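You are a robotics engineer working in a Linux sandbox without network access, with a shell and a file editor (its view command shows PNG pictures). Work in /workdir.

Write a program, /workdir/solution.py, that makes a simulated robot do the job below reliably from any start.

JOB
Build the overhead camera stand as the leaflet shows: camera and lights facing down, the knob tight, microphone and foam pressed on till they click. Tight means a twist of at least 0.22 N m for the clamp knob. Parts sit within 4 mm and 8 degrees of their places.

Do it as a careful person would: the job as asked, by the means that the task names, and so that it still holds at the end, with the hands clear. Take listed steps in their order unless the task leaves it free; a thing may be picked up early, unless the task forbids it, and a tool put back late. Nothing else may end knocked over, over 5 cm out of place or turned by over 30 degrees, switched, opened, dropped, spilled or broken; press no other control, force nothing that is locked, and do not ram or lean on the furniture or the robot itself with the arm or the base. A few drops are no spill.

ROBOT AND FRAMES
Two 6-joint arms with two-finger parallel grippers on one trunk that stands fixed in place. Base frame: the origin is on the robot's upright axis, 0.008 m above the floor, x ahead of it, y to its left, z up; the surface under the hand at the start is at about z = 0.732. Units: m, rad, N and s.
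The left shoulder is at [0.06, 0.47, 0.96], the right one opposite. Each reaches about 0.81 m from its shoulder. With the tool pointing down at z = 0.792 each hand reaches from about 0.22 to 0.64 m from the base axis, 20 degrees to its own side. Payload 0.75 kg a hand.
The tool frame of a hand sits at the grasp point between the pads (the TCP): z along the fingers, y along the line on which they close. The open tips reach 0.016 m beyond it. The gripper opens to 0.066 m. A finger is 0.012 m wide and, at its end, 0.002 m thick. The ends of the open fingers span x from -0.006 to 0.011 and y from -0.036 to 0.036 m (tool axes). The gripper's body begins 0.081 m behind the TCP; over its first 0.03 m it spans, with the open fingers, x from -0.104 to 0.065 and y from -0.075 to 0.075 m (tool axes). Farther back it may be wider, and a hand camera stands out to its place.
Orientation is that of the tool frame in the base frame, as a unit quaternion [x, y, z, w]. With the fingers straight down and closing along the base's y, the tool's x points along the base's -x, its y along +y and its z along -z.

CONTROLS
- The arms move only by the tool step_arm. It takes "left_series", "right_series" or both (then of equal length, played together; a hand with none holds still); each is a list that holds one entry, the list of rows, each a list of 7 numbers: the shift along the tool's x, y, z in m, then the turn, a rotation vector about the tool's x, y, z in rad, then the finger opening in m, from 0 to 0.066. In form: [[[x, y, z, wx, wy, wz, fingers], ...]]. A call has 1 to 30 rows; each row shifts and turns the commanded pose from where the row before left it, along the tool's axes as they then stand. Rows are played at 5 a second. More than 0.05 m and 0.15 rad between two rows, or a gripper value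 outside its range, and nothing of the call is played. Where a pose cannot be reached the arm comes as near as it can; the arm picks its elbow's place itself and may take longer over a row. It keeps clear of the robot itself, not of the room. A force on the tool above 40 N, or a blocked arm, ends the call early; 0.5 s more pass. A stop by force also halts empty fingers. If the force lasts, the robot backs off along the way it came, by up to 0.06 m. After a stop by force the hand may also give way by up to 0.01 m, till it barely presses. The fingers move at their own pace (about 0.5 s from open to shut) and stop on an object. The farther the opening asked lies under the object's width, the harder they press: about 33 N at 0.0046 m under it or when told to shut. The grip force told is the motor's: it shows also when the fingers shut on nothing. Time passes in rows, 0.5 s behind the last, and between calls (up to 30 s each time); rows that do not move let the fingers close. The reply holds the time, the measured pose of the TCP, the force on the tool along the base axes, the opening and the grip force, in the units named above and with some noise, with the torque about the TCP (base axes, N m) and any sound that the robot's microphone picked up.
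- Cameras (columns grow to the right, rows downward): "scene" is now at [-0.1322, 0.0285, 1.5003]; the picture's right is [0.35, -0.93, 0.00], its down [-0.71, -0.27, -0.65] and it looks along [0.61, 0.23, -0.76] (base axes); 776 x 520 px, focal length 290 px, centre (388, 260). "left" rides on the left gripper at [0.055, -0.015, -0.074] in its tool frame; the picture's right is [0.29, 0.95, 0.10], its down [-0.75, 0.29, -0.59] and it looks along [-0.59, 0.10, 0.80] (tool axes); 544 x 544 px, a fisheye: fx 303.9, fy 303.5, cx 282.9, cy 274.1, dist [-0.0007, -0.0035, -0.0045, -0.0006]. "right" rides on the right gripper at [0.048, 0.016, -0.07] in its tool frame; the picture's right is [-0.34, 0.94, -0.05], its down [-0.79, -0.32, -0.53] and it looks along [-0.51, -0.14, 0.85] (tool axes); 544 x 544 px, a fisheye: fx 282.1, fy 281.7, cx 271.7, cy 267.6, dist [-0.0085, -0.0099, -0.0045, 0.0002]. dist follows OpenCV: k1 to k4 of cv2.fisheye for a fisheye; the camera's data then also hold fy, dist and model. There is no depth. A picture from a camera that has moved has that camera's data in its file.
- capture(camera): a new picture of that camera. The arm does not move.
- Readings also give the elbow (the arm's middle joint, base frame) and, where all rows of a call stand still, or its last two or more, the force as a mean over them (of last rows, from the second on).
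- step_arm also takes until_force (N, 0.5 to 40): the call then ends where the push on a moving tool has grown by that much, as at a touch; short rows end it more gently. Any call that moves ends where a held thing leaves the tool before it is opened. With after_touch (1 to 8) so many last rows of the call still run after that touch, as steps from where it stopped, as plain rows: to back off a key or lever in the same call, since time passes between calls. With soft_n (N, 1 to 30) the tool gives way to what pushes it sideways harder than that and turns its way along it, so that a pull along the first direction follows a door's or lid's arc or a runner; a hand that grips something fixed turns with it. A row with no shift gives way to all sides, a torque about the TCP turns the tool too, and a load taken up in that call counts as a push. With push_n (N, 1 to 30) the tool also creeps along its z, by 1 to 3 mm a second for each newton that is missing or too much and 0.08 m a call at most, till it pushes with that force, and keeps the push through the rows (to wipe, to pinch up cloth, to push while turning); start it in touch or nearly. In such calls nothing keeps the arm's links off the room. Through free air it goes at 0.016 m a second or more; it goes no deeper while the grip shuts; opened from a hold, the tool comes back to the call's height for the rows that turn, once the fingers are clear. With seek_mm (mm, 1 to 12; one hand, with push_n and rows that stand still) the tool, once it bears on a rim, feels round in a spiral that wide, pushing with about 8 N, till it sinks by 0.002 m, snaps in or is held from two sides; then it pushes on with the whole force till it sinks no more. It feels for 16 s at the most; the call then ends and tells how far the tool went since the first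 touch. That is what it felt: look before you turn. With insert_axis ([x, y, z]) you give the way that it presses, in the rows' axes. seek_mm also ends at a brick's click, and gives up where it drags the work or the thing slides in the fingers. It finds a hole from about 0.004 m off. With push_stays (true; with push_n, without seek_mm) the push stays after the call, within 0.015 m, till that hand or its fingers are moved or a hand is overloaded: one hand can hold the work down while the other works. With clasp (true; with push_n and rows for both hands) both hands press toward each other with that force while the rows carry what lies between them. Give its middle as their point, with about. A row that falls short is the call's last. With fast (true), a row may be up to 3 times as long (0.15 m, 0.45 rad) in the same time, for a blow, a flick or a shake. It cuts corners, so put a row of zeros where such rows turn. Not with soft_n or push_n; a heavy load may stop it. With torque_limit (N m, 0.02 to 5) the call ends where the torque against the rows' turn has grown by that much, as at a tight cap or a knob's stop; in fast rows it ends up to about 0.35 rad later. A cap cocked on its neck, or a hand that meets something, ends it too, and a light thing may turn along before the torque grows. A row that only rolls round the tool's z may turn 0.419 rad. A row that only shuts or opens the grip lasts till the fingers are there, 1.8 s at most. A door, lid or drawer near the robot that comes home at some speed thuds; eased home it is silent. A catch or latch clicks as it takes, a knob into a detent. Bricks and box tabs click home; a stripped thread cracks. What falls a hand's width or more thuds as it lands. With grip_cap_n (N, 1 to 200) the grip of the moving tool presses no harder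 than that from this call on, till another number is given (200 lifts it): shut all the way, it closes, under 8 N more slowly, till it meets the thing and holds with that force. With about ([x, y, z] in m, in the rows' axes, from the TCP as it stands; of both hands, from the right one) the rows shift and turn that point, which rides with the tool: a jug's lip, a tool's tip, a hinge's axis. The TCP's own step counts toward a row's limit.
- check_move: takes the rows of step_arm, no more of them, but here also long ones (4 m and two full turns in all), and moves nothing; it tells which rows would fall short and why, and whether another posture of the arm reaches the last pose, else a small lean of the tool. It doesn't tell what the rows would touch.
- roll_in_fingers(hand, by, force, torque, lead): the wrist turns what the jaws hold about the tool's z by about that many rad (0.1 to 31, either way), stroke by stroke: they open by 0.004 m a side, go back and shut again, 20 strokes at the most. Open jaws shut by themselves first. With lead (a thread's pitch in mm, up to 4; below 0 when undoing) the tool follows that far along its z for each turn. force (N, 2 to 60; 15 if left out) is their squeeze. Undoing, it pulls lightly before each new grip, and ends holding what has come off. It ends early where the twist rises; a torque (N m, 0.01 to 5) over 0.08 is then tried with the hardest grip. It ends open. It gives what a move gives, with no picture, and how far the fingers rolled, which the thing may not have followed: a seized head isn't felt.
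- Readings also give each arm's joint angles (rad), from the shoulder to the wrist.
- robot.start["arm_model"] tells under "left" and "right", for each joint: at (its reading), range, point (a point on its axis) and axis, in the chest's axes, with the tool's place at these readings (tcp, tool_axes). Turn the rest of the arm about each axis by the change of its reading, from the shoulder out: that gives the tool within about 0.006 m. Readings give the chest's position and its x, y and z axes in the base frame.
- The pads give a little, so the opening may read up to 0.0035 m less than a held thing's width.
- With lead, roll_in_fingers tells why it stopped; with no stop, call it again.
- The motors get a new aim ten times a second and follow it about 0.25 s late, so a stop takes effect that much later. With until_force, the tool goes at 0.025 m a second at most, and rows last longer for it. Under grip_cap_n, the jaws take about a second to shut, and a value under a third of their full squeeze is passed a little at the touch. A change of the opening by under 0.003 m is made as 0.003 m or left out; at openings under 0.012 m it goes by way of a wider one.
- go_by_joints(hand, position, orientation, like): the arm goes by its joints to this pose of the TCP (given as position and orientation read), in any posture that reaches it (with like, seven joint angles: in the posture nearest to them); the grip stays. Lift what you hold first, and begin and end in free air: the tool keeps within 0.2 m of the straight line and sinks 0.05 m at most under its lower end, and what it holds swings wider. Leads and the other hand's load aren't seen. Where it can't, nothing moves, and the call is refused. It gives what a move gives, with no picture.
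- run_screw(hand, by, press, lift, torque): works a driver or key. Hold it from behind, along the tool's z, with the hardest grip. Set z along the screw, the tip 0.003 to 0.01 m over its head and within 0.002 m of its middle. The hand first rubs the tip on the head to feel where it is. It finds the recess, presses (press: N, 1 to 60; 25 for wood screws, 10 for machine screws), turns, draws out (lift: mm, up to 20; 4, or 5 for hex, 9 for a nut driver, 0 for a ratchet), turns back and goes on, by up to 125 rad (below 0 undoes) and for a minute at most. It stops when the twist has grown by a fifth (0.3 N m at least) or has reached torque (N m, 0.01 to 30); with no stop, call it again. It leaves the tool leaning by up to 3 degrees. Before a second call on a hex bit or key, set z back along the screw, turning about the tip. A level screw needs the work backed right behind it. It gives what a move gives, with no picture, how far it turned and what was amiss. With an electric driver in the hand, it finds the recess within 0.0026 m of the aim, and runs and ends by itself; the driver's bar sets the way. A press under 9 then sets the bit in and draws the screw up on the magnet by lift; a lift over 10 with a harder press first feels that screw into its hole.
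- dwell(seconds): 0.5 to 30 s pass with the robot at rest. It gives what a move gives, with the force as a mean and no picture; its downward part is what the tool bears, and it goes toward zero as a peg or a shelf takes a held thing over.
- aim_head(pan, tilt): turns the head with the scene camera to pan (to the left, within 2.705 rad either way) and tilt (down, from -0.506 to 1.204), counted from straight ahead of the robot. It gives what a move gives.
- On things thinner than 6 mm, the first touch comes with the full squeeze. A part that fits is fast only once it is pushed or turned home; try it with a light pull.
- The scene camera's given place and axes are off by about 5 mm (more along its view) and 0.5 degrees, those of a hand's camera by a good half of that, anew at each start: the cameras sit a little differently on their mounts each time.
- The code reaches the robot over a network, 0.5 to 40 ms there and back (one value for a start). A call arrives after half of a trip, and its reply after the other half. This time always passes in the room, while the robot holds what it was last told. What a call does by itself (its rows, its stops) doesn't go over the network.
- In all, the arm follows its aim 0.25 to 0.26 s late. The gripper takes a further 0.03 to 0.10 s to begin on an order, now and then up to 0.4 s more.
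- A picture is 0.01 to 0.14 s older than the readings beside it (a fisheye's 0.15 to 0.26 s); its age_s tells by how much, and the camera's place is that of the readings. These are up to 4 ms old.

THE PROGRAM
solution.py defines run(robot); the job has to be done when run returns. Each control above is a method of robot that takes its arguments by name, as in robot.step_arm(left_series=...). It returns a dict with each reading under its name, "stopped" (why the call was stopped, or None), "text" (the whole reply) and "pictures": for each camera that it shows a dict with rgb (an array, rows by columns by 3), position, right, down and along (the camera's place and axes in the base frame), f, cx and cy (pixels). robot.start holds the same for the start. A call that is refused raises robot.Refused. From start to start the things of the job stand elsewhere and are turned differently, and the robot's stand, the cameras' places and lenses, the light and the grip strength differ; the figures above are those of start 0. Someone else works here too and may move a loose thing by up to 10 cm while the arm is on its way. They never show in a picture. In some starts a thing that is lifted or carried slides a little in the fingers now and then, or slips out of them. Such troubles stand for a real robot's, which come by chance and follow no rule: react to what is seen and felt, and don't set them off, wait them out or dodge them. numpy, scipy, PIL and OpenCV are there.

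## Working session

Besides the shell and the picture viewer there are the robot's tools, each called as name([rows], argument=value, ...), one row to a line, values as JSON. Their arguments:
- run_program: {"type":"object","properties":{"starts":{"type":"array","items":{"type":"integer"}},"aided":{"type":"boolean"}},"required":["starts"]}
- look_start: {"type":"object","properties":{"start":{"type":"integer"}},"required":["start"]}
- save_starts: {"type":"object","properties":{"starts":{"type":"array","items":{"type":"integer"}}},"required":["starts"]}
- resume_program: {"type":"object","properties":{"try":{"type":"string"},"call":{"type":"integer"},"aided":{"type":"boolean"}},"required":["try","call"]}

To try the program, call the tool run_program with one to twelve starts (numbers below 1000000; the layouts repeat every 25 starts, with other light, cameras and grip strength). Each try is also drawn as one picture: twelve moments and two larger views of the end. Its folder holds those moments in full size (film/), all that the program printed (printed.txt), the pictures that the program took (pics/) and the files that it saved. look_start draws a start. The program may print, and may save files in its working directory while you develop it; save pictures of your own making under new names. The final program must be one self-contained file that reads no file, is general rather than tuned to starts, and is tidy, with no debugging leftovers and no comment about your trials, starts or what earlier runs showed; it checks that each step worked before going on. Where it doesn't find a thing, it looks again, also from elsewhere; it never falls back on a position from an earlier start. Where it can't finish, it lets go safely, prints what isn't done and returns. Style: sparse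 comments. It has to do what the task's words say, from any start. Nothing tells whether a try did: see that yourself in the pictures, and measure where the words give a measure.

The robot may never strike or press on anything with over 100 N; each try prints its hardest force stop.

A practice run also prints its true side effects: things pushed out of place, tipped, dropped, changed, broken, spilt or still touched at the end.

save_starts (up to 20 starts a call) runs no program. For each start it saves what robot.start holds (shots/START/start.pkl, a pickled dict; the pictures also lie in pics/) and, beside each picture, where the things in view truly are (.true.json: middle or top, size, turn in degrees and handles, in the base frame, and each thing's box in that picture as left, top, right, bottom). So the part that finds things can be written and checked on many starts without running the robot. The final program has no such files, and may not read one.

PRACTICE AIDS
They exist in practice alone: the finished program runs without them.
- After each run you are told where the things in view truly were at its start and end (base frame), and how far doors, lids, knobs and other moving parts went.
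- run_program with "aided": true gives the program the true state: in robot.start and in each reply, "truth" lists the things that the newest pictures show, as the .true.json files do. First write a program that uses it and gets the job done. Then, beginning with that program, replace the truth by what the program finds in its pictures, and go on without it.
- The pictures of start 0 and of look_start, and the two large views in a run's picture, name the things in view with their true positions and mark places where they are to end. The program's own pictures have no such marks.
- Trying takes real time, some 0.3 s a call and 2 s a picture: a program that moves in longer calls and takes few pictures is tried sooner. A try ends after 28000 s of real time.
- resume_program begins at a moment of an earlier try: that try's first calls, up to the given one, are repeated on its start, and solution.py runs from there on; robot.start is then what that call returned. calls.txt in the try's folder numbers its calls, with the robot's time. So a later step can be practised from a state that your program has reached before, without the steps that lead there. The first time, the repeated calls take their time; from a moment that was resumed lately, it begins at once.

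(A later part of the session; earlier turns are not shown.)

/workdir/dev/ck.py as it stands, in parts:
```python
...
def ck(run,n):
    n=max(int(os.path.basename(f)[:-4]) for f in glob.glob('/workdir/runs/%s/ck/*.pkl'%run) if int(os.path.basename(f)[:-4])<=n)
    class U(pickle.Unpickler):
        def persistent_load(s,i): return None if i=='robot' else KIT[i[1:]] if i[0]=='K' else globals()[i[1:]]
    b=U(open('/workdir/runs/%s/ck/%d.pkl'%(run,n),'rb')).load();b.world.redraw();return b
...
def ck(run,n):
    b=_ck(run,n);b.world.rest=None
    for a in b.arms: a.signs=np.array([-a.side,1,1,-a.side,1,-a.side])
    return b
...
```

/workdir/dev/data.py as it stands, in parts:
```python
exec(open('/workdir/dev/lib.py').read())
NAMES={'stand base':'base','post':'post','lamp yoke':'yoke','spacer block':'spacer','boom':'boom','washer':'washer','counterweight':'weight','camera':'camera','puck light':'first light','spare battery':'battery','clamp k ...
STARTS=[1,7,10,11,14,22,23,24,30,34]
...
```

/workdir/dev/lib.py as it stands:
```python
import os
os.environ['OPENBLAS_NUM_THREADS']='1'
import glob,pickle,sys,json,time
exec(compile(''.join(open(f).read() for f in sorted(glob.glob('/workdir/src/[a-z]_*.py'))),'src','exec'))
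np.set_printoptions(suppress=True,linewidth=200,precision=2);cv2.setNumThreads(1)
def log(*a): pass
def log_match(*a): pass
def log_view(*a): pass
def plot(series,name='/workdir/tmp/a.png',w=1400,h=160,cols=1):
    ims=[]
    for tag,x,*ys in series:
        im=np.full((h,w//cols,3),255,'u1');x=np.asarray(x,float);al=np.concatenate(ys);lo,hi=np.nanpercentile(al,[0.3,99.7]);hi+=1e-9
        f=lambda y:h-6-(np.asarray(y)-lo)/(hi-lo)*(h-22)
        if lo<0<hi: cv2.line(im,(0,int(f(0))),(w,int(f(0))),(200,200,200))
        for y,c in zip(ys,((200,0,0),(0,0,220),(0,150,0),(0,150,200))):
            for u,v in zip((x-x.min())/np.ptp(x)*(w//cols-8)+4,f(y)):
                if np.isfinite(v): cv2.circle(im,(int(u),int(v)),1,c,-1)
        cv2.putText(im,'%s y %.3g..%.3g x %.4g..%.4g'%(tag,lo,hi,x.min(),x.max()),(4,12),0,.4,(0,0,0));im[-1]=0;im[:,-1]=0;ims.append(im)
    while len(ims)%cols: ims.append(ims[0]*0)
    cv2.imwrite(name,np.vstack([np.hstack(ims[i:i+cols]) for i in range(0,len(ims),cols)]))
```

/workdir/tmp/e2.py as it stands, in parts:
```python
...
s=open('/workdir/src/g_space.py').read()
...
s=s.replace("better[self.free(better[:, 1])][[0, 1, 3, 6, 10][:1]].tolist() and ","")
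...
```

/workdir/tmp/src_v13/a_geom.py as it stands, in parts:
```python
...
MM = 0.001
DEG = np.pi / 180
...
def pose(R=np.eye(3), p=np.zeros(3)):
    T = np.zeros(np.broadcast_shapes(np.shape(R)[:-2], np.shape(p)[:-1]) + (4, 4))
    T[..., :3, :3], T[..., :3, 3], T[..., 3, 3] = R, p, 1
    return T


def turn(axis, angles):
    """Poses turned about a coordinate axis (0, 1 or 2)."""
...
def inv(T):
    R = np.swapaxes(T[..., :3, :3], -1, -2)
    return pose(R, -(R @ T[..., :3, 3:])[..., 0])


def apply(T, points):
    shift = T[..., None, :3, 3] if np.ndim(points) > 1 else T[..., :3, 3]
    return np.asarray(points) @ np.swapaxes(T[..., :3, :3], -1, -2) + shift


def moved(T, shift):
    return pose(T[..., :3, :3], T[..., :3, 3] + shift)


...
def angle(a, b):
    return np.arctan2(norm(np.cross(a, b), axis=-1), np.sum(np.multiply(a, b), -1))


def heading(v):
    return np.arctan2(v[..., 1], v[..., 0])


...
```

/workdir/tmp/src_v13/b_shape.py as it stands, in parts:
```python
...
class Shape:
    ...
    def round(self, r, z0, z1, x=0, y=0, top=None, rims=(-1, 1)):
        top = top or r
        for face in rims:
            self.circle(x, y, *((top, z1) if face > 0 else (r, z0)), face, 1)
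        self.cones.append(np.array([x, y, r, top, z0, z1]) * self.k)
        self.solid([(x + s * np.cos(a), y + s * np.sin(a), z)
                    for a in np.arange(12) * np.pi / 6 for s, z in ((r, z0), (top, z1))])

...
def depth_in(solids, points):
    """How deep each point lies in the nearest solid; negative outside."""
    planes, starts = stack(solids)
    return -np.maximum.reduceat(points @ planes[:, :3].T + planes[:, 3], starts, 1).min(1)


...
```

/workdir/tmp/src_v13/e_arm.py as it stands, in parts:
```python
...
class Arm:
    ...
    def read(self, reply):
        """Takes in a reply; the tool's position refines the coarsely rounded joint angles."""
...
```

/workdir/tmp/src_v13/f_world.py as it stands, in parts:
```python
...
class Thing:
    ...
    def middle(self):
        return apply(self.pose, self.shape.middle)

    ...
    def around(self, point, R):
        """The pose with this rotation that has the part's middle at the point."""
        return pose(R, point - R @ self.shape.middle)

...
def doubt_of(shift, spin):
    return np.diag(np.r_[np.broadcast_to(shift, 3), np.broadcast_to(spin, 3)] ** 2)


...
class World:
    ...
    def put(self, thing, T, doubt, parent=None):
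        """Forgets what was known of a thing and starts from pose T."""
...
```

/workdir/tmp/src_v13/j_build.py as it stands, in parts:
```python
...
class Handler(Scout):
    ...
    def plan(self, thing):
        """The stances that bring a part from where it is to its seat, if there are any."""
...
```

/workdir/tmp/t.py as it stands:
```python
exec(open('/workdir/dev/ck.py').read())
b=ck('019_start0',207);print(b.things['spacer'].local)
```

View /workdir/runs/060_start205/film.png

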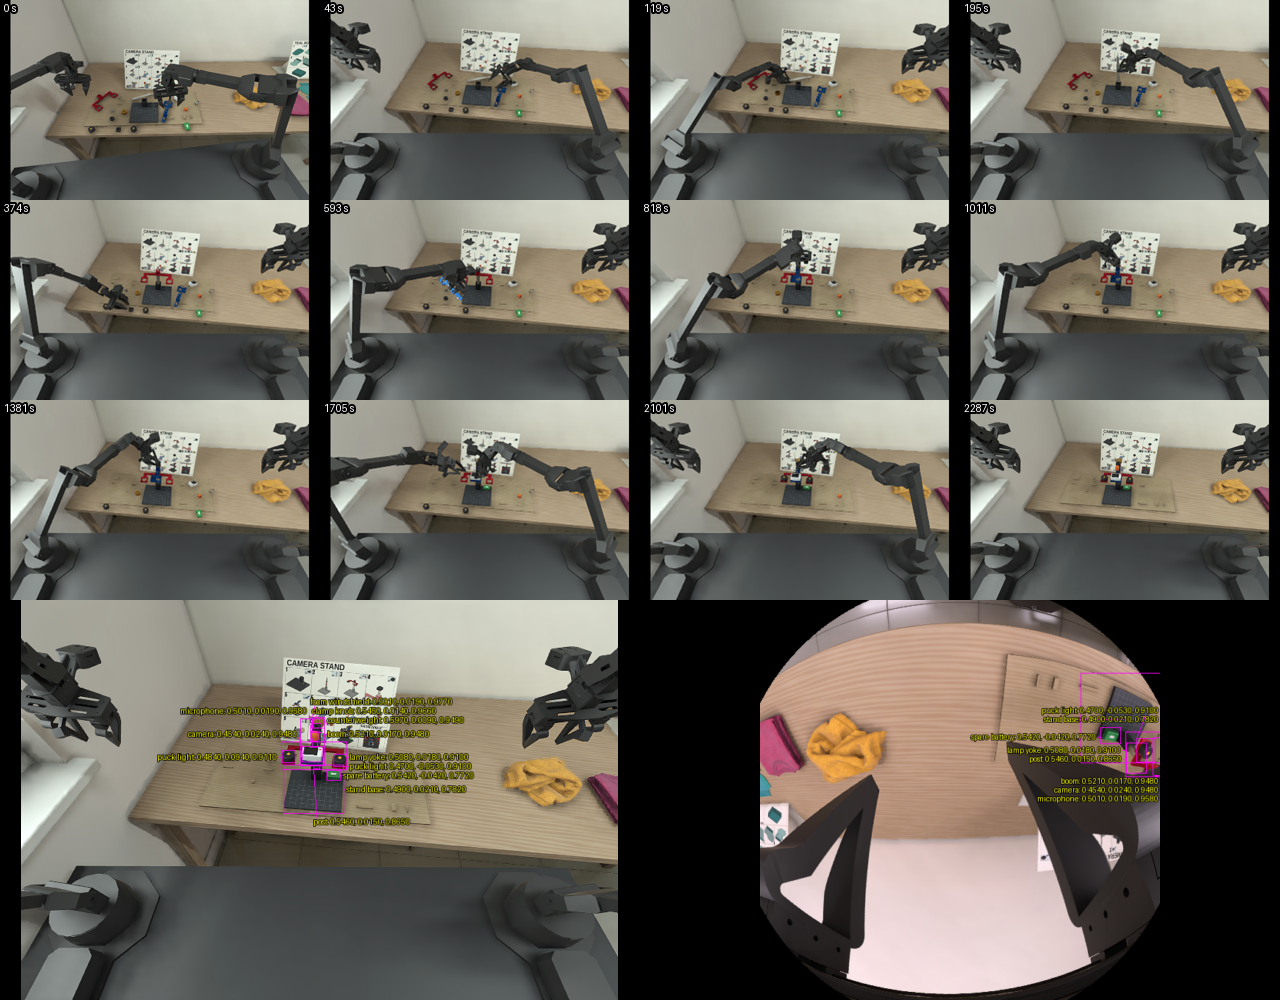

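```bash
cd /workdir; cat dev/data.py | head -30; cat > dev/an84.py <<'E'
exec(open('/workdir/dev/ck.py').read())
def show(st): return [(s.arm.name[0], s.T[:3, 3].round(2).tolist(), "l%.0f" % (angle((s.T @ s.grasp.T)[:3, 2], -Z) / DEG), round(float(s.cost), 1)) for s in st]
def foam(a):
    d,e=a
    b=ck('060_start198',1266);t=b.things['foam'];b.world.put(t,moved(t.pose,np.array([0.612,-0.181,0.755])-t.pose[:3,3]+e*Z*MM),doubt_of(MM,.01))
    b.leaflet.local=b.leaflet.local@pose(p=[0,d*MM,0]);t0=time.time();st=b.plan(t)
    return 'foam',a,(apply(inv(b.leaflet.pose),t.middle)*1000).round(),show(st),round(time.time()-t0)
def light(yaw):
    b=ck('060_start205',1157);t=b.things['first light']
    R=[R for R in t.rests if abs(R[2,2])<0.3][0]
    T=t.around(np.array([0.685,0.572,0.761]),turn(2,yaw*DEG)[:3,:3]@R);T=moved(T,(b.world.table_height-apply(T,t.shape.points)[:,2].min())*Z)
    b.world.put(t,T,doubt_of(MM,.01));t0=time.time();st=b.plan(t)
    return 'light',round(heading(T[:3,2])/DEG),[round(float(-depth_in([s],t.middle[None])[0]),3) for s in b.world.room],show(st),round(time.time()-t0)
import multiprocessing as mp
with mp.Pool(2) as p:
    for o in p.imap(foam,[(5,0),(0,0),(-3,0),(-6,0),(-10,0),(-15,0)]): print(*o)
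    for o in p.imap(light,range(0,360,45)): print(*o)
E
time timeout 550 python3 dev/an84.py
```

```text
exec(open('/workdir/dev/lib.py').read())
NAMES={'stand base':'base','post':'post','lamp yoke':'yoke','spacer block':'spacer','boom':'boom','washer':'washer','counterweight':'weight','camera':'camera','puck light':'first light','spare battery':'battery','clamp knob':'knob','microphone':'microphone','foam windshield':'foam'}
STARTS=[1,7,10,11,14,22,23,24,30,34]
def raw(st): return pickle.load(open('/workdir/runs/016_start%d/views.pkl'%st,'rb'))
def mont(ims,size,name='/workdir/tmp/a.png',tags=None,W=1500):
    ims=[cv2.resize(np.ascontiguousarray(i),size,interpolation=cv2.INTER_AREA) for i in ims];c=min(len(ims),W//size[0])
    for i,t in zip(ims,tags or []): cv2.putText(i,str(t),(3,13),0,.42,(255,255,0),1,cv2.LINE_AA)
    while len(ims)%c: ims.append(ims[0]*0)
    cv2.imwrite(name,np.vstack([np.hstack(ims[i:i+c]) for i in range(0,len(ims),c)])[...,::-1])
class FakeRobot:
    def __init__(s,st): s.start=pickle.load(open('/workdir/runs/016_start%d/rec.pkl'%st,'rb'))[2]
def setup(st):
    d=raw(st);r=FakeRobot(st);arms={n:Arm(r,n,k) for n,k in(('left',1),('right',-1))}
    T={n:Thing(n,KIT[n]) for n in KIT};w=World(r,list(arms.values()),list(T.values()));w.scale=d['scale'];w.redraw()
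    for n,a in arms.items(): a.__dict__.update(d['arms'][n]);a.q=a.home
    w.P[:49,:49]=d['P'][:49,:49];w.put(T['base'],d['base'],doubt_of(.001,.003));w.table_height=d['base'][2,3]-.008
    V=[]
    for v in d['views']:
        a=arms[v['arm']];a.q=v['q'];a.width=v['width'];x=View(v['picture'],a);x.tag={'puck':'first light','puck2':'second light'}.get(v['tag'],v['tag']);x.rgb=v['picture']['rgb'];V.append(x);a.q=a.home
    tr={}
    for t in d['truth']:
        n=NAMES.get(t['name'],t['name']);tr['second light' if n in tr else n]=t
    sys.path.insert(0,'/workdir/dev');import replay
    for _,_,x in replay.load('/workdir/runs/016_start%d'%st):
        for t in x.get('truth',[]):
            if t['name'] not in NAMES: tr[t['name']]=t
    off=T['base'].middle-tr['base']['centre']-1.2*MM*Z
    for t in tr.values():
        if 'centre' in t: t['at']=t['centre']+off
    w.head.mount=camera_pose(d['scene']);sc=View(d['scene'],w.head);sc.rgb=d['scene']['rgb']
foam (5, 0) [155. -17.  12.] [('r', [0.61, -0.18, 0.76], 'l56', 10.6), ('r', [0.43, -0.18, 0.75], 'l45', 3.4), ('r', [0.43, -0.18, 0.75], 'l43', 5.2), ('r', [0.4, 0.01, 0.97], 'l52', 2.7)] 7
foam (0, 0) [155. -12.  12.] [('r', [0.61, -0.18, 0.76], 'l42', 8.4), ('r', [0.41, -0.18, 0.75], 'l58', 8.6), ('r', [0.41, -0.18, 0.75], 'l15', 1.2), ('r', [0.4, 0.01, 0.97], 'l79', 6.7)] 25
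foam (-3, 0) [155.  -9.  12.] [('r', [0.61, -0.18, 0.76], 'l42', 8.4), ('r', [0.41, -0.18, 0.75], 'l58', 8.6), ('r', [0.41, -0.18, 0.75], 'l15', 1.2), ('r', [0.4, 0.01, 0.97], 'l79', 6.7)] 23
foam (-6, 0) [155.  -6.  12.] [('r', [0.61, -0.18, 0.76], 'l42', 10.5), ('r', [0.41, -0.18, 0.75], 'l58', 8.6), ('r', [0.41, -0.18, 0.75], 'l15', 1.2), ('r', [0.4, 0.01, 0.97], 'l79', 6.7)] 25
foam (-10, 0) [155.  -2.  12.] [('r', [0.61, -0.18, 0.76], 'l53', 9.3), ('r', [0.38, -0.05, 0.76], 'l53', 8.6), ('r', [0.38, -0.05, 0.76], 'l41', 8.6), ('r', [0.4, 0.01, 0.97], 'l50', 2.7)] 26
foam (-15, 0) [155.   3.  12.] [] 3
light -173 [0.485, 0.007, 0.176] [] 4
light -128 [0.485, 0.007, 0.176] [] 6
light -83 [0.485, 0.007, 0.176] [('l', [0.68, 0.58, 0.76], 'l37', 3.7), ('l', [0.47, -0.05, 0.89], 'l61', 8.6)] 2
light -38 [0.485, 0.007, 0.176] [] 7
light 7 [0.485, 0.007, 0.176] [] 5
light 52 [0.485, 0.007, 0.176] [] 7
light 97 [0.485, 0.007, 0.176] [] 8
light 142 [0.485, 0.007, 0.176] [] 6
real	1m20.363s
user	2m31.066s
sys	0m0.715s
```

```bash
cd /workdir && ls && wc -l src/*.py && diff -rq src tmp/src_v13; cat src/i_find.py
```

```text
__pycache__
dev
mk.sh
pics
runs
shots
solution.py
src
start0
tmp
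   128 src/a_geom.py
   143 src/b_shape.py
   249 src/c_parts.py
   190 src/d_view.py
   229 src/e_arm.py
   255 src/f_world.py
   191 src/g_space.py
   149 src/h_plan.py
   348 src/i_find.py
   566 src/j_build.py
  2448 total


# ---------------------------------------------------------------- finding things

CELL, ABOVE_TABLE = 0.003, 0.018
CHART = np.stack(np.meshgrid(np.arange(0.17, 0.9, CELL), np.arange(-0.72, 0.72, CELL), 0), -1)[:, :, 0]


def chart_of(world, view, floors=()):
    """The view's colours as seen from above, without the known things; the last layer is what isn't bare table."""
    P = apply(inv(view.pose), CHART.reshape(-1, 3) + (world.table_height + ABOVE_TABLE) * Z).reshape(CHART.shape)
    uv = view.project(P)
    seen = view.inside(uv) & (P[..., 2] > 0)
    chart = np.dstack([view.sample(uv, tint.copy(), cv2.INTER_LINEAR) * seen for tint in np.moveaxis(view.tints, 2, 0)[:-1]])
    world.obscure(view, None)
    view.blockers += placed(floors, inv(view.pose))
    covered = np.zeros(seen.shape, np.uint8)
    covered[::2, ::2] = cv2.dilate(chart.max(2), np.ones((3, 3)))[::2, ::2] > 0.15
    covered[covered > 0] = np.concatenate([hidden(view.blockers, np.zeros(3), some, 1.5 * MM)
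                                           for some in np.array_split(P[covered > 0], 30)])
    chart *= 1 - cv2.dilate(covered, np.ones((3, 3)))[..., None]
    return np.dstack([chart, chart.sum(2).clip(0, 1) + 0.6 * ~seen]).astype(np.float32)


def hints(world, chart, thing, most=3):
    """Places where the chart has a patch of the thing's colours and size, the likeliest first."""
    shape, R = thing.shape, thing.rests[0]
    layers = [chart[..., colour].copy() for colour in thing.kind.colours]
    half = int(shape.radius / CELL) + 5
    best = np.zeros(chart.shape[:2], np.float32)
    for S in spins(24 if shape.radius > 0.05 else 3):
        figure = np.zeros((2 * half + 1,) * 2, np.float32)
        for piece in shape.corners:
            outline = ((piece - shape.middle) @ (S[:2, :3] @ R).T / CELL + half).round().astype(np.int32)
            cv2.fillConvexPoly(figure, cv2.convexHull(outline), 1)
        rim = cv2.dilate(figure, np.ones((11, 11))) - cv2.dilate(figure, np.ones((5, 5)))
        shares = np.array([cv2.filter2D(layer, -1, figure / figure.sum()) for layer in layers])
        around = cv2.filter2D(0.7 * sum(layers) + 0.8 * chart[..., -1], -1, rim / rim.sum())
        best = np.maximum(best, np.minimum(shares.sum(0), 0.2 + 4 * shares.min(0)) - around)
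    found = []
    while len(found) < most and best.max() > 0.12:
        row, column = divmod(best.argmax(), best.shape[1])
        found.append((best.max(), CHART[row, column] + (world.table_height + ABOVE_TABLE) * Z))
        cv2.circle(best, (int(column), int(row)), half - 3, 0, -1)
    return found


def lying(thing, point):
    """The ways in which a thing may lie around a point."""
    count = 60 if thing.shape.radius > 0.05 else 24
    for R in thing.rests:
        alike = (thing.kind.sides or count) if abs(R[2, 2]) > 0.999 else 1
        yield from thing.around(point, spins(count)[:count // alike, :3, :3] @ R)


def search(world, view, thing, seeds, reach, doubt=doubt_of(6 * MM, 0.2)):
    """The best match near any of the seed poses, which may be off to the side by reach. The first wins a near tie."""
    world.obscure(view, thing)
    shape, seeds, up = thing.shape, inv(view.pose) @ np.array(list(seeds)), view.pose[2, :3]
    pixel = norm(apply(seeds[0], shape.middle)) / view.focal[0]
    blur = 2 if shape.radius > 45 * pixel and reach > 0.01 and view.lens is not None else 1
    A = adjoint(pose(p=shape.middle))
    large = shape.radius > 0.05 and thing.kind.seat and reach > 0.015
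    schedules = ((4, 3, 2), (9, 6, 3, 2), (25, 15, 15, 9, 6, 3, 2))[:3 if large else 2]

    def slide(M):
        match = view.slide(shape, M, int(min(reach / pixel, 100)), blur)
        before, after = apply(M, shape.middle), apply(match.M, shape.middle)
        if unit(after) @ up < -0.45:
            match.M = moved(match.M, after * (before @ up / (after @ up) - 1))
        return match

    def refine(starts):
        matches = [view.fit(shape, M, M, A @ doubt @ A.T, reaches) for M in starts for reaches in schedules]
        for match in matches:
            match.score *= min(1, 1.8 * match.count / (1 + len(shape.seen_from(inv(match.M)[:3, 3]))))
        return max(matches, key=lambda match: match.merit * (1.06 if match in matches[:2] else 1))

    slid = sorted(map(slide, seeds), key=lambda match: -match.score)
    by_face = {tuple((up @ match.M[:3, :3]).round()): match for match in slid[::-1] if match.score > 0.5 * slid[0].score}
    best = refine([seeds[0]] + [match.M for match in dict.fromkeys([*slid[:5], *by_face.values()])])
    if 0.25 < best.score < 0.7 and doubt[3, 3] > 0.01:
        middle = apply(best.M, shape.middle)
        nearer = [moved(best.M, -share * middle) for share in (0.05, 0.1, 0.15, 0.2) if large]
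        best = refine([best.M] + [turned(best.M, rot(0.4 * axis), middle) for axis in spins(6)[:, :3, 0]] + nearer)
    return refine([best.M, thing.lookalike(best.M)]) if large else best


LEVEL = doubt_of([0.015, 0.015, 0.02], [0.002, 0.002, 0.1])
FLAT = doubt_of([2 * MM, 2 * MM, 0.2 * MM], [3e-4, 3e-4, 0.005])
PLAIN_FIRST = ("yoke", "boom", "battery", "weight", "foam", "camera", "post", "first light", "second light",
               "microphone", "spacer", "knob", "washer")


class Scout:
    """Moves the cameras about, finds the things and keeps track of them."""

    def __init__(self, robot):
        self.arms = [Arm(robot, "left", 1), Arm(robot, "right", -1)]
        self.things = {name: Thing(name, kind) for name, kind in KIT.items()}
        self.board, self.leaflet, self.base = (self.things[name] for name in ("board", "leaflet", "base"))
        self.parts = [self.things[name] for name in PLAIN_FIRST]
        self.world = World(robot, self.arms, list(self.things.values()))
        self.board_places = self.board_votes = None

    def other(self, arm):
        return self.arms[arm is self.arms[0]]

    def stand(self):
        return [thing for thing in self.world.things if thing.known and thing.rides_on(self.base)]

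    def carrier(self, thing):
        return self.things[thing.kind.seat[0]]

    def seat(self, thing):
        return self.carrier(thing).pose @ pose(p=np.array(thing.kind.seat[1:]) * self.world.scale * MM)

    def go(self, arm, q, spread=True, again=True):
        """Travels to a posture, in a second go if the arm merely fell short on the way."""
        route = Route(Space(self.world, arm), q)
        try:
            arm.travel(route.stops()[1:], 0.3 if route.cramped else 0.8 if arm.held else 1)
        except Trouble as trouble:
            if again and str(trouble).endswith("out of reach"):
                return self.go(arm, q, spread, again=False)
            raise
        if spread and not arm.held and arm.opening < WIDEST and route.space.around_hand(arm.pose, WIDEST) > 4 * MM:
            arm.set_fingers(WIDEST)

    def park(self, *arms):
        for arm in arms:
            if abs(arm.q - arm.home).max() > 0.1:
                self.go(arm, arm.home)

    def position(self, arm, point, distance, **how):
        """Brings a hand's camera to where it sees a point."""
        q = next(Space(self.world, arm).lookouts(point, distance, **how), None)
        if q is None:
            raise Trouble(f"the {arm.name} hand can't look there")
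        self.go(arm, q)

    def look(self, point, distance, arms=None, **how):
        """A picture of a point by the nearest hand that can see it."""
        for arm in arms or sorted(self.arms, key=lambda arm: (bool(arm.held), -arm.side * point[1])):
            with contextlib.suppress(Trouble):
                if not self.other(arm).held:
                    self.park(self.other(arm))
                self.position(arm, point, distance, **how)
                return self.world.capture(arm)
        raise Trouble("no hand can look there")

    def track(self, view, thing, seeds=()):
        """Refines a thing's pose, or finds it near one of the seed poses. Returns None if too little of it shows."""
        if thing.squashed:
            return None
        match = self.world.match(view, thing)
        good = match.count >= 10 and match.score > 0.42 and match.surprise < 60
        log_match(self.world, view, thing, match, "track", good)
        if len(seeds) and not (good and match.score > 0.64):
            rival = search(self.world, view, thing, [*seeds] + [thing.lookalike(thing.pose)] * (thing.kind.sides == 2), 0.015)
            margin = 1.17 + 0.6 * norm(np.cross(rival.M[:3, 2], match.M[:3, 2]))
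            better = rival.merit > margin * match.merit and rival.score * rival.count > match.score * match.count
            log_match(self.world, view, thing, rival, "rival", rival.score > 0.52 and (better or not good))
            if rival.score > 0.52 and (better or not good):
                self.adopt(view, thing, rival, thing.parent)
                return True
        if good:
            self.world.absorb(view, thing, match)
        return bool(good) if good or match.count > 0.6 * len(thing.shape.seen_from(inv(match.M)[:3, 3])) else None

    def adopt(self, view, thing, match, parent=None, doubt=doubt_of(0.01, 0.2)):
        match.M[:3, 3] *= self.world.scale / self.world.drawn_scale
        self.world.put(thing, view.pose @ match.M, doubt, parent)
        self.world.absorb(view, thing, match)

    def supported(self, thing, T):
        """Whether a part in this pose would lie on the table or on the stand, rather than in the air or inside it."""
        points = apply(T, thing.shape.edges[:, :3])
        foot = points[:, 2].min() - self.world.table_height
        depths = depth_in([s for each in self.stand() if each is not thing for s in each.solids], points)
        return -0.012 < foot < 0.04 or depths.max() > -5 * MM and (depths > 2 * MM).mean() < 0.1

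    def recognise(self, view, thing, point, reach, seeds=(), least=0.55):
        """Tries to find the thing lying near a point."""
        world, doubt = self.world, LEVEL if thing is self.base else doubt_of(6 * MM, 0.2)
        match = search(world, view, thing, [*seeds, *lying(thing, point)], reach, doubt)
        T = view.pose @ match.M
        rivals = [other for other in self.parts if other.known and other is not thing
                  and norm(other.middle - apply(T, thing.shape.middle)) < 0.016]
        good = match.score > least and (thing is self.base or self.supported(thing, T) and all(
            other.parent is None and other.kind.draw is not thing.kind.draw and other.score < match.score for other in rivals))
        log_match(self.world, view, thing, match, "recognise foot %.0f" % ((apply(T, thing.shape.points)[:, 2].min() - world.table_height) / MM), good)
        if good:
            thing.score = match.score
            self.adopt(view, thing, match, doubt=doubt)
            for other in rivals if thing is not self.base else ():
                world.forget(other)
        return good

    def spot_base(self, view, least=0.55):
        """Tries to find the base anywhere in a view."""
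        return any(self.recognise(view, self.base, point + 0.025 * Z, 0.03, least=least)
                   for _, point in hints(self.world, chart_of(self.world, view), self.base, 5))

    def disputed(self, view, thing):
        """Whether a fresh search in this view has the thing lying another way."""
        rival = search(self.world, view, thing, [thing.pose, *lying(thing, thing.middle)], 0.016)
        log_match(self.world, view, thing, rival, "dispute %.2f" % norm(gap(thing.pose, thing.nearest(view.pose @ rival.M))[3:]), True)
        return rival.score > 0.47 and norm(gap(thing.pose, thing.nearest(view.pose @ rival.M))[3:]) > 0.4

    def scan(self, view, leave_out=None):
        """Takes in what a view shows, and returns leads to the missing things: strength, place and thing."""
        world, eye, leads = self.world, view.pose[:3, 3], []
        if view.camera in self.arms:
            self.survey(view)
            for thing in [self.base, *self.parts]:
                loose = thing.known and thing.parent is None and thing is not leave_out
                if loose and norm(thing.middle - eye) < 0.27 + 1.5 * thing.shape.radius:
                    world.loosen(thing, doubt_of([0.5 * MM, 0.5 * MM, 0.1 * MM], [3e-4, 3e-4, 0.003]))
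                    lost = self.track(view, thing) is False
                    if lost and thing is self.base:
                        self.spot_base(view)
                    elif lost:
                        world.forget(thing)
        missing = [thing for thing in self.parts if thing.local is None]
        chart = chart_of(world, view, self.base.solids) if missing else None
        for thing in missing:
            for strength, point in hints(world, chart, thing):
                strength *= self.credit(eye, point)
                if strength > 0.3 and not thing.known and norm(point - eye) < 0.3 + 2 * thing.shape.radius:
                    self.recognise(view, thing, point, 0.02, least=0.5 if thing.shape.radius > 0.05 else 0.55)
                leads.append((strength, point, thing))
        return leads

    def credit(self, eye, point):
        """How likely a patch of colour is a missing part rather than the leaflet or the room."""
        on_leaflet = hidden(self.leaflet.solids, eye, point[None], 0.025)[0]
        return (0.4 if on_leaflet else 1) * (0.4 if depth_in(self.board.solids, point[None])[0] < -0.09 else 1)

    def find(self, wanted):
        """Follows up the head's and the hands' leads, and combs the table, till the wanted things are known."""
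        if all(thing.known for thing in wanted):
            return True
        with contextlib.suppress(Trouble):
            self.park(*self.arms)
        leads = self.scan(self.world.capture(self.world.head))
        for thing in wanted:
            leads += [(0.7, point, thing) for point in thing.trail[-2:]]
            if thing.tried and self.carrier(thing) in self.stand():
                leads.append((0.38, apply(self.seat(thing), thing.shape.middle + 0.015 * Z), thing))
        for strength, floor, xs, ys in ((0.42, self.board, (-0.27, 0, 0.27), (0.02,)),
                                        (0.34, self.base, (-0.05, 0.05), (-0.11, -0.04)),
                                        (0.3, self.board, (-0.4, -0.14, 0.14, 0.4), (-0.13, 0.16))):
            leads += [(strength, apply(floor.pose, (x, y, 0.02 if floor is self.base else 0.01)), None) for x in xs for y in ys]
        visited = [self.base.middle + Z]
        while len(visited) < 36 and (missing := [thing for thing in wanted if not thing.known]):
            leads = [(strength, point, thing) for strength, point, thing in leads if thing in [None, *missing]
                     and strength > 0.1 and norm(point - visited, axis=1).min() > 0.04]
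            if not leads:
                break
            points = np.array([lead[1] for lead in leads])
            taken = [s for thing in self.parts if thing.known for s in thing.solids] + self.world.room
            worth = np.where(depth_in(taken, points - 4 * MM * Z) > -6 * MM, 0.2, 1) * [lead[0] for lead in leads]
            visited.append(points[np.argmax(worth - 0.3 * norm((points - visited[-1])[:, :2], axis=1))])
            log("lead", visited[-1], [(round(float(l[0]), 2), l[2] and l[2].name) for l in leads if (l[1] == visited[-1]).all()])
            try:
                view = self.look(visited[-1], 0.23, elevation=65 * DEG)
            except Trouble:
                continue
            leads += self.scan(view)
            for thing in missing if len(missing) < 3 else ():
                if not thing.known:
                    self.recognise(view, thing, visited[-1], 0.06, least=0.62)
        return all(thing.known for thing in wanted)

    def calibrate(self, arm):
        """Learns the errors of an arm and its camera from the fingers and from three views of the base."""
        world, base = self.world, self.base
        world.sight_fingers(world.capture(arm))
        outward, good = heading(base.middle - arm.shoulder[:3, 3]), 0
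        for distance, elevation, side in 2 * ((0.28, 55, 0), (0.2, 40, 0.6), (0.22, 70, -0.8), (0.3, 45, -0.4)):
            view = self.look(base.middle, distance, [arm], elevation=elevation * DEG, bearing=outward + side)
            good += self.track(view, base) or self.recognise(view, base, base.middle, 0.11, [base.pose])
            if good == 3:
                return view.balance(view.spots(base.shape, inv(view.pose) @ base.pose)[0])
        raise Trouble(f"the {arm.name} camera doesn't show the base")

    def prepare(self):
        world, base = self.world, self.base
        for arm in self.arms:
            arm.resync()
            arm.travel([arm.home])
        for pan, tilt in ((0, 0.9), (0.2, 0.8), (-0.2, 1.0)):
            view = world.aim_head(pan, tilt)
            view.balance(view.project(apply(inv(view.pose), [(0.1, y, 0.74) for y in np.linspace(-0.3, 0.3, 25)])))
            if self.spot_base(view, 0.48):
                break
        else:
            raise Trouble("can't find the base")
        world.put(base, base.pose, LEVEL)
        for arm in self.arms:
            world.table_height = base.pose[2, 3] - 8 * MM
            self.calibrate(arm)
        self.track(view, base)
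        view.balance(view.spots(base.shape, inv(view.pose) @ base.pose)[0])
        self.furnish(view)
        self.find_wall(view)
        log("prepared: scale", world.scale, "table", world.table_height, [a.offsets * 1000 for a in self.arms], [a.white for a in self.arms])
        self.park(*self.arms)

    def furnish(self, view):
        """Finds the leaflet and the board in the head's picture."""
        world, eye, (x, y, _) = self.world, view.pose[:3, 3], self.base.middle
        world.table_height = z = self.base.pose[2, 3] - 8 * MM * world.scale
        seeds = [moved(turn(2, yaw * DEG), [0.7, 0, z + up]) for yaw in range(-114, -65, 8) for up in (-0.03, 0, 0.03)]
        T = view.pose @ search(world, view, self.leaflet, seeds, 0.3, doubt_of(0.04, [0.003, 0.003, 0.1])).M
        self.leaflet.size = np.clip((z - eye[2]) / (T[2, 3] - eye[2]), 0.85, 1.15)
        world.redraw()
        world.put(self.leaflet, moved(T, (self.leaflet.size - 1) * (T[:3, 3] - eye)), LEVEL)
        seeds = [moved(turn(2, yaw * DEG), [x + 0.05, y, self.base.pose[2, 3]]) for yaw in np.arange(-108, -71, 1.5)]
        self.board.local = view.pose @ search(world, view, self.board, seeds, 0.13, 16 * FLAT).M
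        grid = np.array(np.meshgrid(np.arange(-18, 19, 3), np.arange(-75, 76, 3), np.linspace(-2, 2, 7))).reshape(3, -1).T
        self.board_places = self.board.pose @ moved(turn(2, grid[:, 2] * DEG), grid * [MM, MM, 0])
        self.board_votes = 30.0 * (abs(grid[:, 1]) < 10) - norm(grid, axis=1) / 10
        log_view(view, [self.board, self.leaflet, self.base], "furnish")

    def find_wall(self, view):
        """Takes the line where the wood ends, left of the board, for the foot of the wall with the window sill."""
        xs = np.arange(-0.46, -0.72, -0.004)
        strip = np.stack(np.meshgrid(xs, np.linspace(-0.12, 0.2, 30), -0.008), -1)[:, :, 0]
        rgb = np.log(view.sample(view.project(apply(inv(view.pose) @ self.board.pose, strip))).clip(1))
        warmth = np.median(rgb[..., 0] - rgb[..., 2], 0)
        end = xs[(warmth[:-4] - warmth[4:]).argmax()]
        end = min(end, apply(inv(self.board.pose), (0.35, 0.55, 0.75))[0])
        wall, sill = slab((-2, end), (-2, 2), (-1, 2)), slab((-2, end + 0.045), (-2, -0.08), (0.14, 0.21))
        self.world.room = [DECK, *placed([wall, sill], self.board.pose)]
        log("wall", end, xs[(warmth[:-4] - warmth[4:]).argmax()], apply(self.board.pose, np.array([end, 0, 0])))

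    def survey(self, view):
        """Adds a hand's view to the votes on where the faint board and its ribs lie."""
        world, board = self.world, self.board
        self.board_places[:, 2, 3] = self.base.pose[2, 3]
        self.board_votes += view.sweep(board.shape, self.board_places)
        M = inv(view.pose) @ self.board_places[self.board_votes.argmax()]
        world.obscure(view, board)
        board.local = view.pose @ view.fit(board.shape, M, M, FLAT, (4, 3, 2)).M
        world.table_height = self.base.pose[2, 3] - 8 * MM * world.scale
        log("    board", board.pose[:3, 3], heading(board.pose[:3, 0]) / DEG)
```

```bash
cd /workdir && cat src/d_view.py; cat dev/an84.py; cat dev/final.py
```

```text
# ---------------------------------------------------------------- pictures

def camera_pose(picture):
    axes = np.stack([picture["right"], picture["down"], picture["along"]], 1)
    return pose(Rotation.from_matrix(axes).as_matrix(), picture["position"])


class Match:
    """A shape's pose in a camera's frame, with the share of its edges and colours that were found there."""

    def __init__(self, M, score=0.0, count=0, colours=0.0, information=None):
        self.M, self.score, self.count, self.colours, self.information = M, score, count, colours, information
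        self.surprise = 0.0

    @property
    def merit(self):
        """Ranks rival poses: the right one explains many edges and the colours too."""
        return self.score * self.colours ** 0.5 * self.count ** 0.2


class Head:
    name, q = "scene", None

    def __init__(self):
        self.mount, self.white = None, np.ones(3)

    def eye(self, _):
        return self.mount


class View:
    def __init__(self, picture, camera):
        self.camera, self.q, self.lens = camera, camera.q, picture.get("dist")
        self.focal = np.array([picture["f"], picture.get("fy", picture["f"])])
        self.centre = np.array([picture["cx"], picture["cy"]])
        self.image = cv2.GaussianBlur(picture["rgb"].astype(np.float32), (0, 0), 0.7)
        self.size = np.array(self.image.shape[1::-1])
        self.fingers = [] if self.q is None else placed(finger_shape(camera.width).solids, inv(camera.mount))
        self.blockers, self.grains = self.fingers, {}
        self.glare = np.clip(0.97 * np.percentile(self.image[::2, ::2, 1], 99.8), 205, 240)

    @property
    def pose(self):
        return self.camera.eye(self.q)

    def balance(self, uv):
        """Takes the camera's colour cast from places that are mostly grey."""
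        pixels = self.sample(uv[None])[0].clip(1)
        self.camera.white = np.median(pixels / pixels.mean(1, keepdims=True), 0)

    def tints(self):
        """How well each pixel shows each of the colours, from 0 to 1."""
        rgb = self.image / self.camera.white.astype(np.float32)
        red, green, blue = np.moveaxis(np.log(rgb + 7), 2, 0)
        warm, gold, hue, light = red - green, green - blue, red - blue, np.log(rgb.mean(2) + 1)
        light += 1.2 * hue - np.median(np.r_[4.8, light[(hue > 0.3) & (hue < 0.8) & (light > 4)]])
        grey = ramp(np.minimum(warm, gold), -0.25, -0.12)
        bright = [ramp(warm, 0.75, 1.05), ramp(warm, 0.36, 0.52) * ramp(warm, 1.3, 1.05) * ramp(gold, 0.1, 0.25),
                  ramp(gold, 0.58, 0.8) * ramp(abs(warm - 0.22), 0.4, 0.27),
                  ramp(warm, -0.05, -0.22) * ramp(gold, 0, 0.2), ramp(gold, -0.12, -0.28)]
        neutral = grey * ramp(hue, 0.38, 0.24)
        return np.dstack([grey * ramp(hue, 0.8, 0.55) * ramp(light, 0.2, -0.1), neutral * ramp(light, -0.1, 0.12),
                          *bright, np.maximum(neutral, 0.45 * (1 - np.max(bright, 0)))])

    def project(self, P):
        if self.lens is None:
            return P[..., :2] / np.maximum(P[..., 2:], 1e-3) * self.focal + self.centre
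        r = np.hypot(P[..., 0], P[..., 1])
        t = np.arctan2(r, P[..., 2])
        bent = t * np.polyval([*self.lens[::-1], 1], t * t)
        return P[..., :2] * (bent / np.maximum(r, 1e-9))[..., None] * self.focal + self.centre

    def inside(self, uv):
        within = (uv > 4).all(-1) & (uv < self.size - 5).all(-1)
        return within if self.lens is None else within & (norm((uv - self.centre) / self.focal, axis=-1) < 0.95)

    def sample(self, uv, image=None, mode=cv2.INTER_CUBIC):
        uv = uv.astype(np.float32)
        return cv2.remap(self.image if image is None else image, uv[..., 0], uv[..., 1], mode,
                         borderMode=cv2.BORDER_REPLICATE)

    def shows(self, P):
        return self.inside(self.project(P)) & (P[:, 2] > 0.01) & ~hidden(self.blockers, np.zeros(3), P, 0.7 * MM)

    def edges(self, shape, M, fine=True):
        """The visible edge samples, their places in the picture and their normals there. Fine ones include the grid."""
        e = shape.seen_from(inv(M)[:3, 3])
        e = e[self.shows(apply(M, e[:, :3])) & (fine | (e[:, 12] < 1))]
        uv = self.project(apply(M, e[:, :3]))
        return e, uv, unit(self.project(apply(M, e[:, :3] + 1e-4 * e[:, 3:6])) - uv)[:, ::-1] * [1, -1]

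    def crossings(self, e, uv, normal, reach):
        """The three clearest edges across each sample: their offsets in pixels and their weights."""
        offsets = np.arange(-reach - 3, reach + 4)
        along = normal[:, None, ::-1] * [-1, 1]
        profile = sum(self.sample(uv[:, None] + offsets[:, None] * normal[:, None] + k * along)
                      for k in (-1.5, 0, 1.5)) / 3
        light = np.maximum(profile.mean(2), 0)
        ridge = 1.3 * np.maximum(2 * light[:, 2:-2] - light[:, :-4] - light[:, 4:], 0)
        change = np.where(e[:, 12:13] > 0, ridge, norm(profile[:, 3:-1] - profile[:, 1:-3], axis=2))
        a, b, c = change[:, :-2], change[:, 1:-1], change[:, 2:]
        place = offsets[3:-3] + np.clip((a - c) / np.minimum(2 * (a - 2 * b + c), -1e-6), -0.5, 0.5)
        contrast = (b / (5 + 0.06 * light[:, 3:-3])) ** 2
        weight = ((b > a) & (b >= c)) * contrast / (1 + contrast) * np.sqrt(b / (b.max(1, keepdims=True) + 1e-6))
        best = np.argsort(-weight, 1)[:, :3]
        return np.take_along_axis(place, best, 1), np.take_along_axis(weight, best, 1)

    def slopes(self, M, points, normal):
        P = apply(M, points)
        uv = self.project(P)
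        g = np.stack([((self.project(P + 1e-5 * axis) - uv) * normal).sum(1) for axis in M[:3, :3].T], 1) / 1e-5
        return uv, np.c_[g, np.cross(points, g)]

    def fit(self, shape, M, expected, doubt, reaches):
        """Pulls the shape's edges onto the picture's, against a prior pose with covariance doubt."""
        prior = np.linalg.inv(doubt)
        for reach in reaches:
            e, start, normal = self.edges(shape, M, reach < 5)
            if len(e) < 6:
                return Match(M)
            offsets, weights = self.crossings(e, start, normal, reach)
            for spread in reach * np.array([0.6, 0.45, 0.3, 0.3]):
                uv, J = self.slopes(M, e[:, :3], normal)
                misses = offsets - ((uv - start) * normal).sum(1)[:, None]
                trust = weights * np.exp(-0.5 * (misses / spread) ** 2)
                pick = np.arange(len(e)), trust.argmax(1)
                W = trust[pick] / (1.5 * spread) ** 2 / (1 + (e[:, 13] / MM) ** 2)
                H = J.T @ (J * W[:, None])
                M = M @ step(np.linalg.solve(H + prior, J.T @ (W * misses[pick]) + prior @ gap(M, expected)))
        colours = self.agreement(shape, M)[0]
        score = trust[pick].mean() * min(1, 0.4 + 0.8 * colours)
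        H *= 60 / (60 + len(e))
        depth_doubt = np.r_[shape.middle - inv(M)[:3, 3], 0, 0, 0] * 0.3 * MM / shape.radius
        pull = H @ depth_doubt
        return Match(M, score, len(e), colours, H - np.outer(pull, pull) / (1 + pull @ depth_doubt))

    def spots(self, shape, M):
        """The visible colour spots: their places in the picture, their colours and their weights."""
        s, eye = shape.spots, inv(M)[:3, 3]
        facing = (unit(eye - s[:, :3]) * s[:, 3:6]).sum(1)
        seen = (facing > 0.25) & self.shows(apply(M, s[:, :3])) & ~hidden(shape.solids, eye, s[:, :3] + MM * s[:, 3:6], 0)
        return self.project(apply(M, s[seen, :3])), s[seen, 6].astype(int), facing[seen]

    def agreement(self, shape, M, shifts=np.zeros((1, 2))):
        uv, colours, weights = self.spots(shape, M)
        u, v = np.clip(uv + shifts[:, None] + 0.5, 0, self.size - 1).astype(int).T
        glare = self.image[v, u, 1] > self.glare
        return (weights @ np.maximum(self.tints[v, u, colours[:, None]], 0.6 * glare) + 0.4) / (weights.sum() + 0.5)

    def directions(self, blur):
        """The picture's edges as doubled-angle vectors."""
        if blur not in self.grains:
            image = cv2.GaussianBlur(self.image, (0, 0), 0.6 * blur)
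            scale = (24 + 0.32 * image.mean(2, keepdims=True)) / blur ** 0.5
            gx, gy = cv2.Sobel(image, -1, 1, 0) / scale, cv2.Sobel(image, -1, 0, 1) / scale
            xx, yy, xy = (gx * gx).sum(2), (gy * gy).sum(2), (gx * gy).sum(2)
            grain = np.dstack([xx - yy, 2 * xy]) / (1 + xx + yy)[..., None]
            self.grains[blur] = cv2.GaussianBlur(grain, (0, 0), 1.2 * blur)
        return self.grains[blur]

    def sweep(self, shape, poses):
        """How well the edges of a wooden shape agree with the picture's in each of the poses."""
        M, scores = inv(self.pose) @ poses, []
        e = shape.seen_from(inv(M[len(M) // 2])[:3, 3])
        e = e[norm(apply(M[len(M) // 2], e[:, :3]), axis=1) < 0.45]
        covered = cv2.dilate(cv2.erode(self.tints[..., :-1].max(2), np.ones((5, 5))), np.ones((17, 17)))
        grain = self.directions(2) * (1 - covered.astype(np.float32))[..., None]
        for some in np.array_split(M, 12):
            uv, ahead = (self.project(apply(some, e[:, :3] + k * e[:, 3:6])) for k in (0, MM))
            u, v = np.moveaxis(unit(ahead - uv), 2, 0)
            found = self.sample(uv, grain, cv2.INTER_NEAREST) * self.inside(uv)[..., None] if len(e) else uv
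            scores.extend((found[..., 0] * (v * v - u * u) - 2 * found[..., 1] * u * v).sum(1))
        return np.array(scores)

    def slide(self, shape, M, reach, blur=1):
        """Shifts the shape across the picture to where its edges and colours agree best."""
        e, uv, n = (a[::max(1, len(a) // 150)] for a in self.edges(shape, M, False))
        if len(e) < 6:
            return Match(M)
        marks = 2 * blur * np.arange(-(reach // (2 * blur)), reach // (2 * blur) + 1)
        shifts = np.stack(np.meshgrid(marks, marks), -1).reshape(-1, 2)
        found = self.sample(uv + shifts[:, None], self.directions(blur), cv2.INTER_NEAREST)
        scores = found.reshape(len(shifts), -1) @ np.c_[n[:, 0] ** 2 - n[:, 1] ** 2, 2 * n[:, 0] * n[:, 1]].ravel()
        scores = scores / (len(e) + 8) * (0.3 + 0.7 * self.agreement(shape, M, shifts))
        middle = apply(M, e[:, :3].mean(0))
        J = (self.project(middle + 1e-5 * np.eye(3)) - self.project(middle)).T / 1e-5
        return Match(moved(M, np.linalg.pinv(J) @ shifts[scores.argmax()]), scores.max(), len(e))
exec(open('/workdir/dev/ck.py').read())
def show(st): return [(s.arm.name[0], s.T[:3, 3].round(2).tolist(), "l%.0f" % (angle((s.T @ s.grasp.T)[:3, 2], -Z) / DEG), round(float(s.cost), 1)) for s in st]
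def foam(a):
    d,e=a
    b=ck('060_start198',1266);t=b.things['foam'];b.world.put(t,moved(t.pose,np.array([0.612,-0.181,0.755])-t.pose[:3,3]+e*Z*MM),doubt_of(MM,.01))
    b.leaflet.local=b.leaflet.local@pose(p=[0,d*MM,0]);t0=time.time();st=b.plan(t)
    return 'foam',a,(apply(inv(b.leaflet.pose),t.middle)*1000).round(),show(st),round(time.time()-t0)
def light(yaw):
    b=ck('060_start205',1157);t=b.things['first light']
    R=[R for R in t.rests if abs(R[2,2])<0.3][0]
    T=t.around(np.array([0.685,0.572,0.761]),turn(2,yaw*DEG)[:3,:3]@R);T=moved(T,(b.world.table_height-apply(T,t.shape.points)[:,2].min())*Z)
    b.world.put(t,T,doubt_of(MM,.01));t0=time.time();st=b.plan(t)
    return 'light',round(heading(T[:3,2])/DEG),[round(float(-depth_in([s],t.middle[None])[0]),3) for s in b.world.room],show(st),round(time.time()-t0)
import multiprocessing as mp
with mp.Pool(2) as p:
    for o in p.imap(foam,[(5,0),(0,0),(-3,0),(-6,0),(-10,0),(-15,0)]): print(*o)
    for o in p.imap(light,range(0,360,45)): print(*o)
import glob,re,ast,sys,collections
src=''.join(open(f).read() for f in sorted(glob.glob('/workdir/src/[a-z]_*.py')))
lines=[l for l in src.splitlines() if not re.match(r'\s*log(_match|_view|_arm|_checkpoint)?\(',l)]
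s='\n'.join(lines)+'\n'
tree=ast.parse(s)
assert not re.search(r'(?<![\w.])log\w*\(',s)
loads=collections.Counter();attrs=collections.Counter()
for n in ast.walk(tree):
    if isinstance(n,ast.Name) and isinstance(n.ctx,ast.Load): loads[n.id]+=1
    if isinstance(n,ast.Attribute) and isinstance(n.ctx,ast.Load): attrs[n.attr]+=1
for n in ast.walk(tree):
    if isinstance(n,(ast.FunctionDef,ast.ClassDef)) and not n.name.startswith('__') and not loads[n.name]+attrs[n.name]: print('unused def',n.name)
    if isinstance(n,ast.Attribute) and isinstance(n.ctx,ast.Store) and not attrs[n.attr]: print('unused attr',n.attr,n.lineno)
    if isinstance(n,ast.FunctionDef):
        L={m.id for m in ast.walk(n) if isinstance(m,ast.Name) and isinstance(m.ctx,ast.Load)}
        S={m.id for m in ast.walk(n) if isinstance(m,ast.Name) and isinstance(m.ctx,ast.Store)}|{a.arg for a in n.args.args}
        for v in S-L-{'_','self'}: print('unused local',n.name,v)
for n in tree.body:
    if isinstance(n,ast.Assign):
        for m in ast.walk(n):
            if isinstance(m,ast.Name) and isinstance(m.ctx,ast.Store) and not loads[m.id]: print('unused const',m.id)
    if isinstance(n,(ast.Import,ast.ImportFrom)):
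        for a in n.names:
            if not loads[a.asname or a.name]: print('unused import',a.name)
print(len(lines),'lines; longest',max(map(len,lines)),'; over 120:',sum(len(l)>120 for l in lines))
open(sys.argv[1] if len(sys.argv)>1 else '/workdir/tmp/final.py','w').write(s)
```

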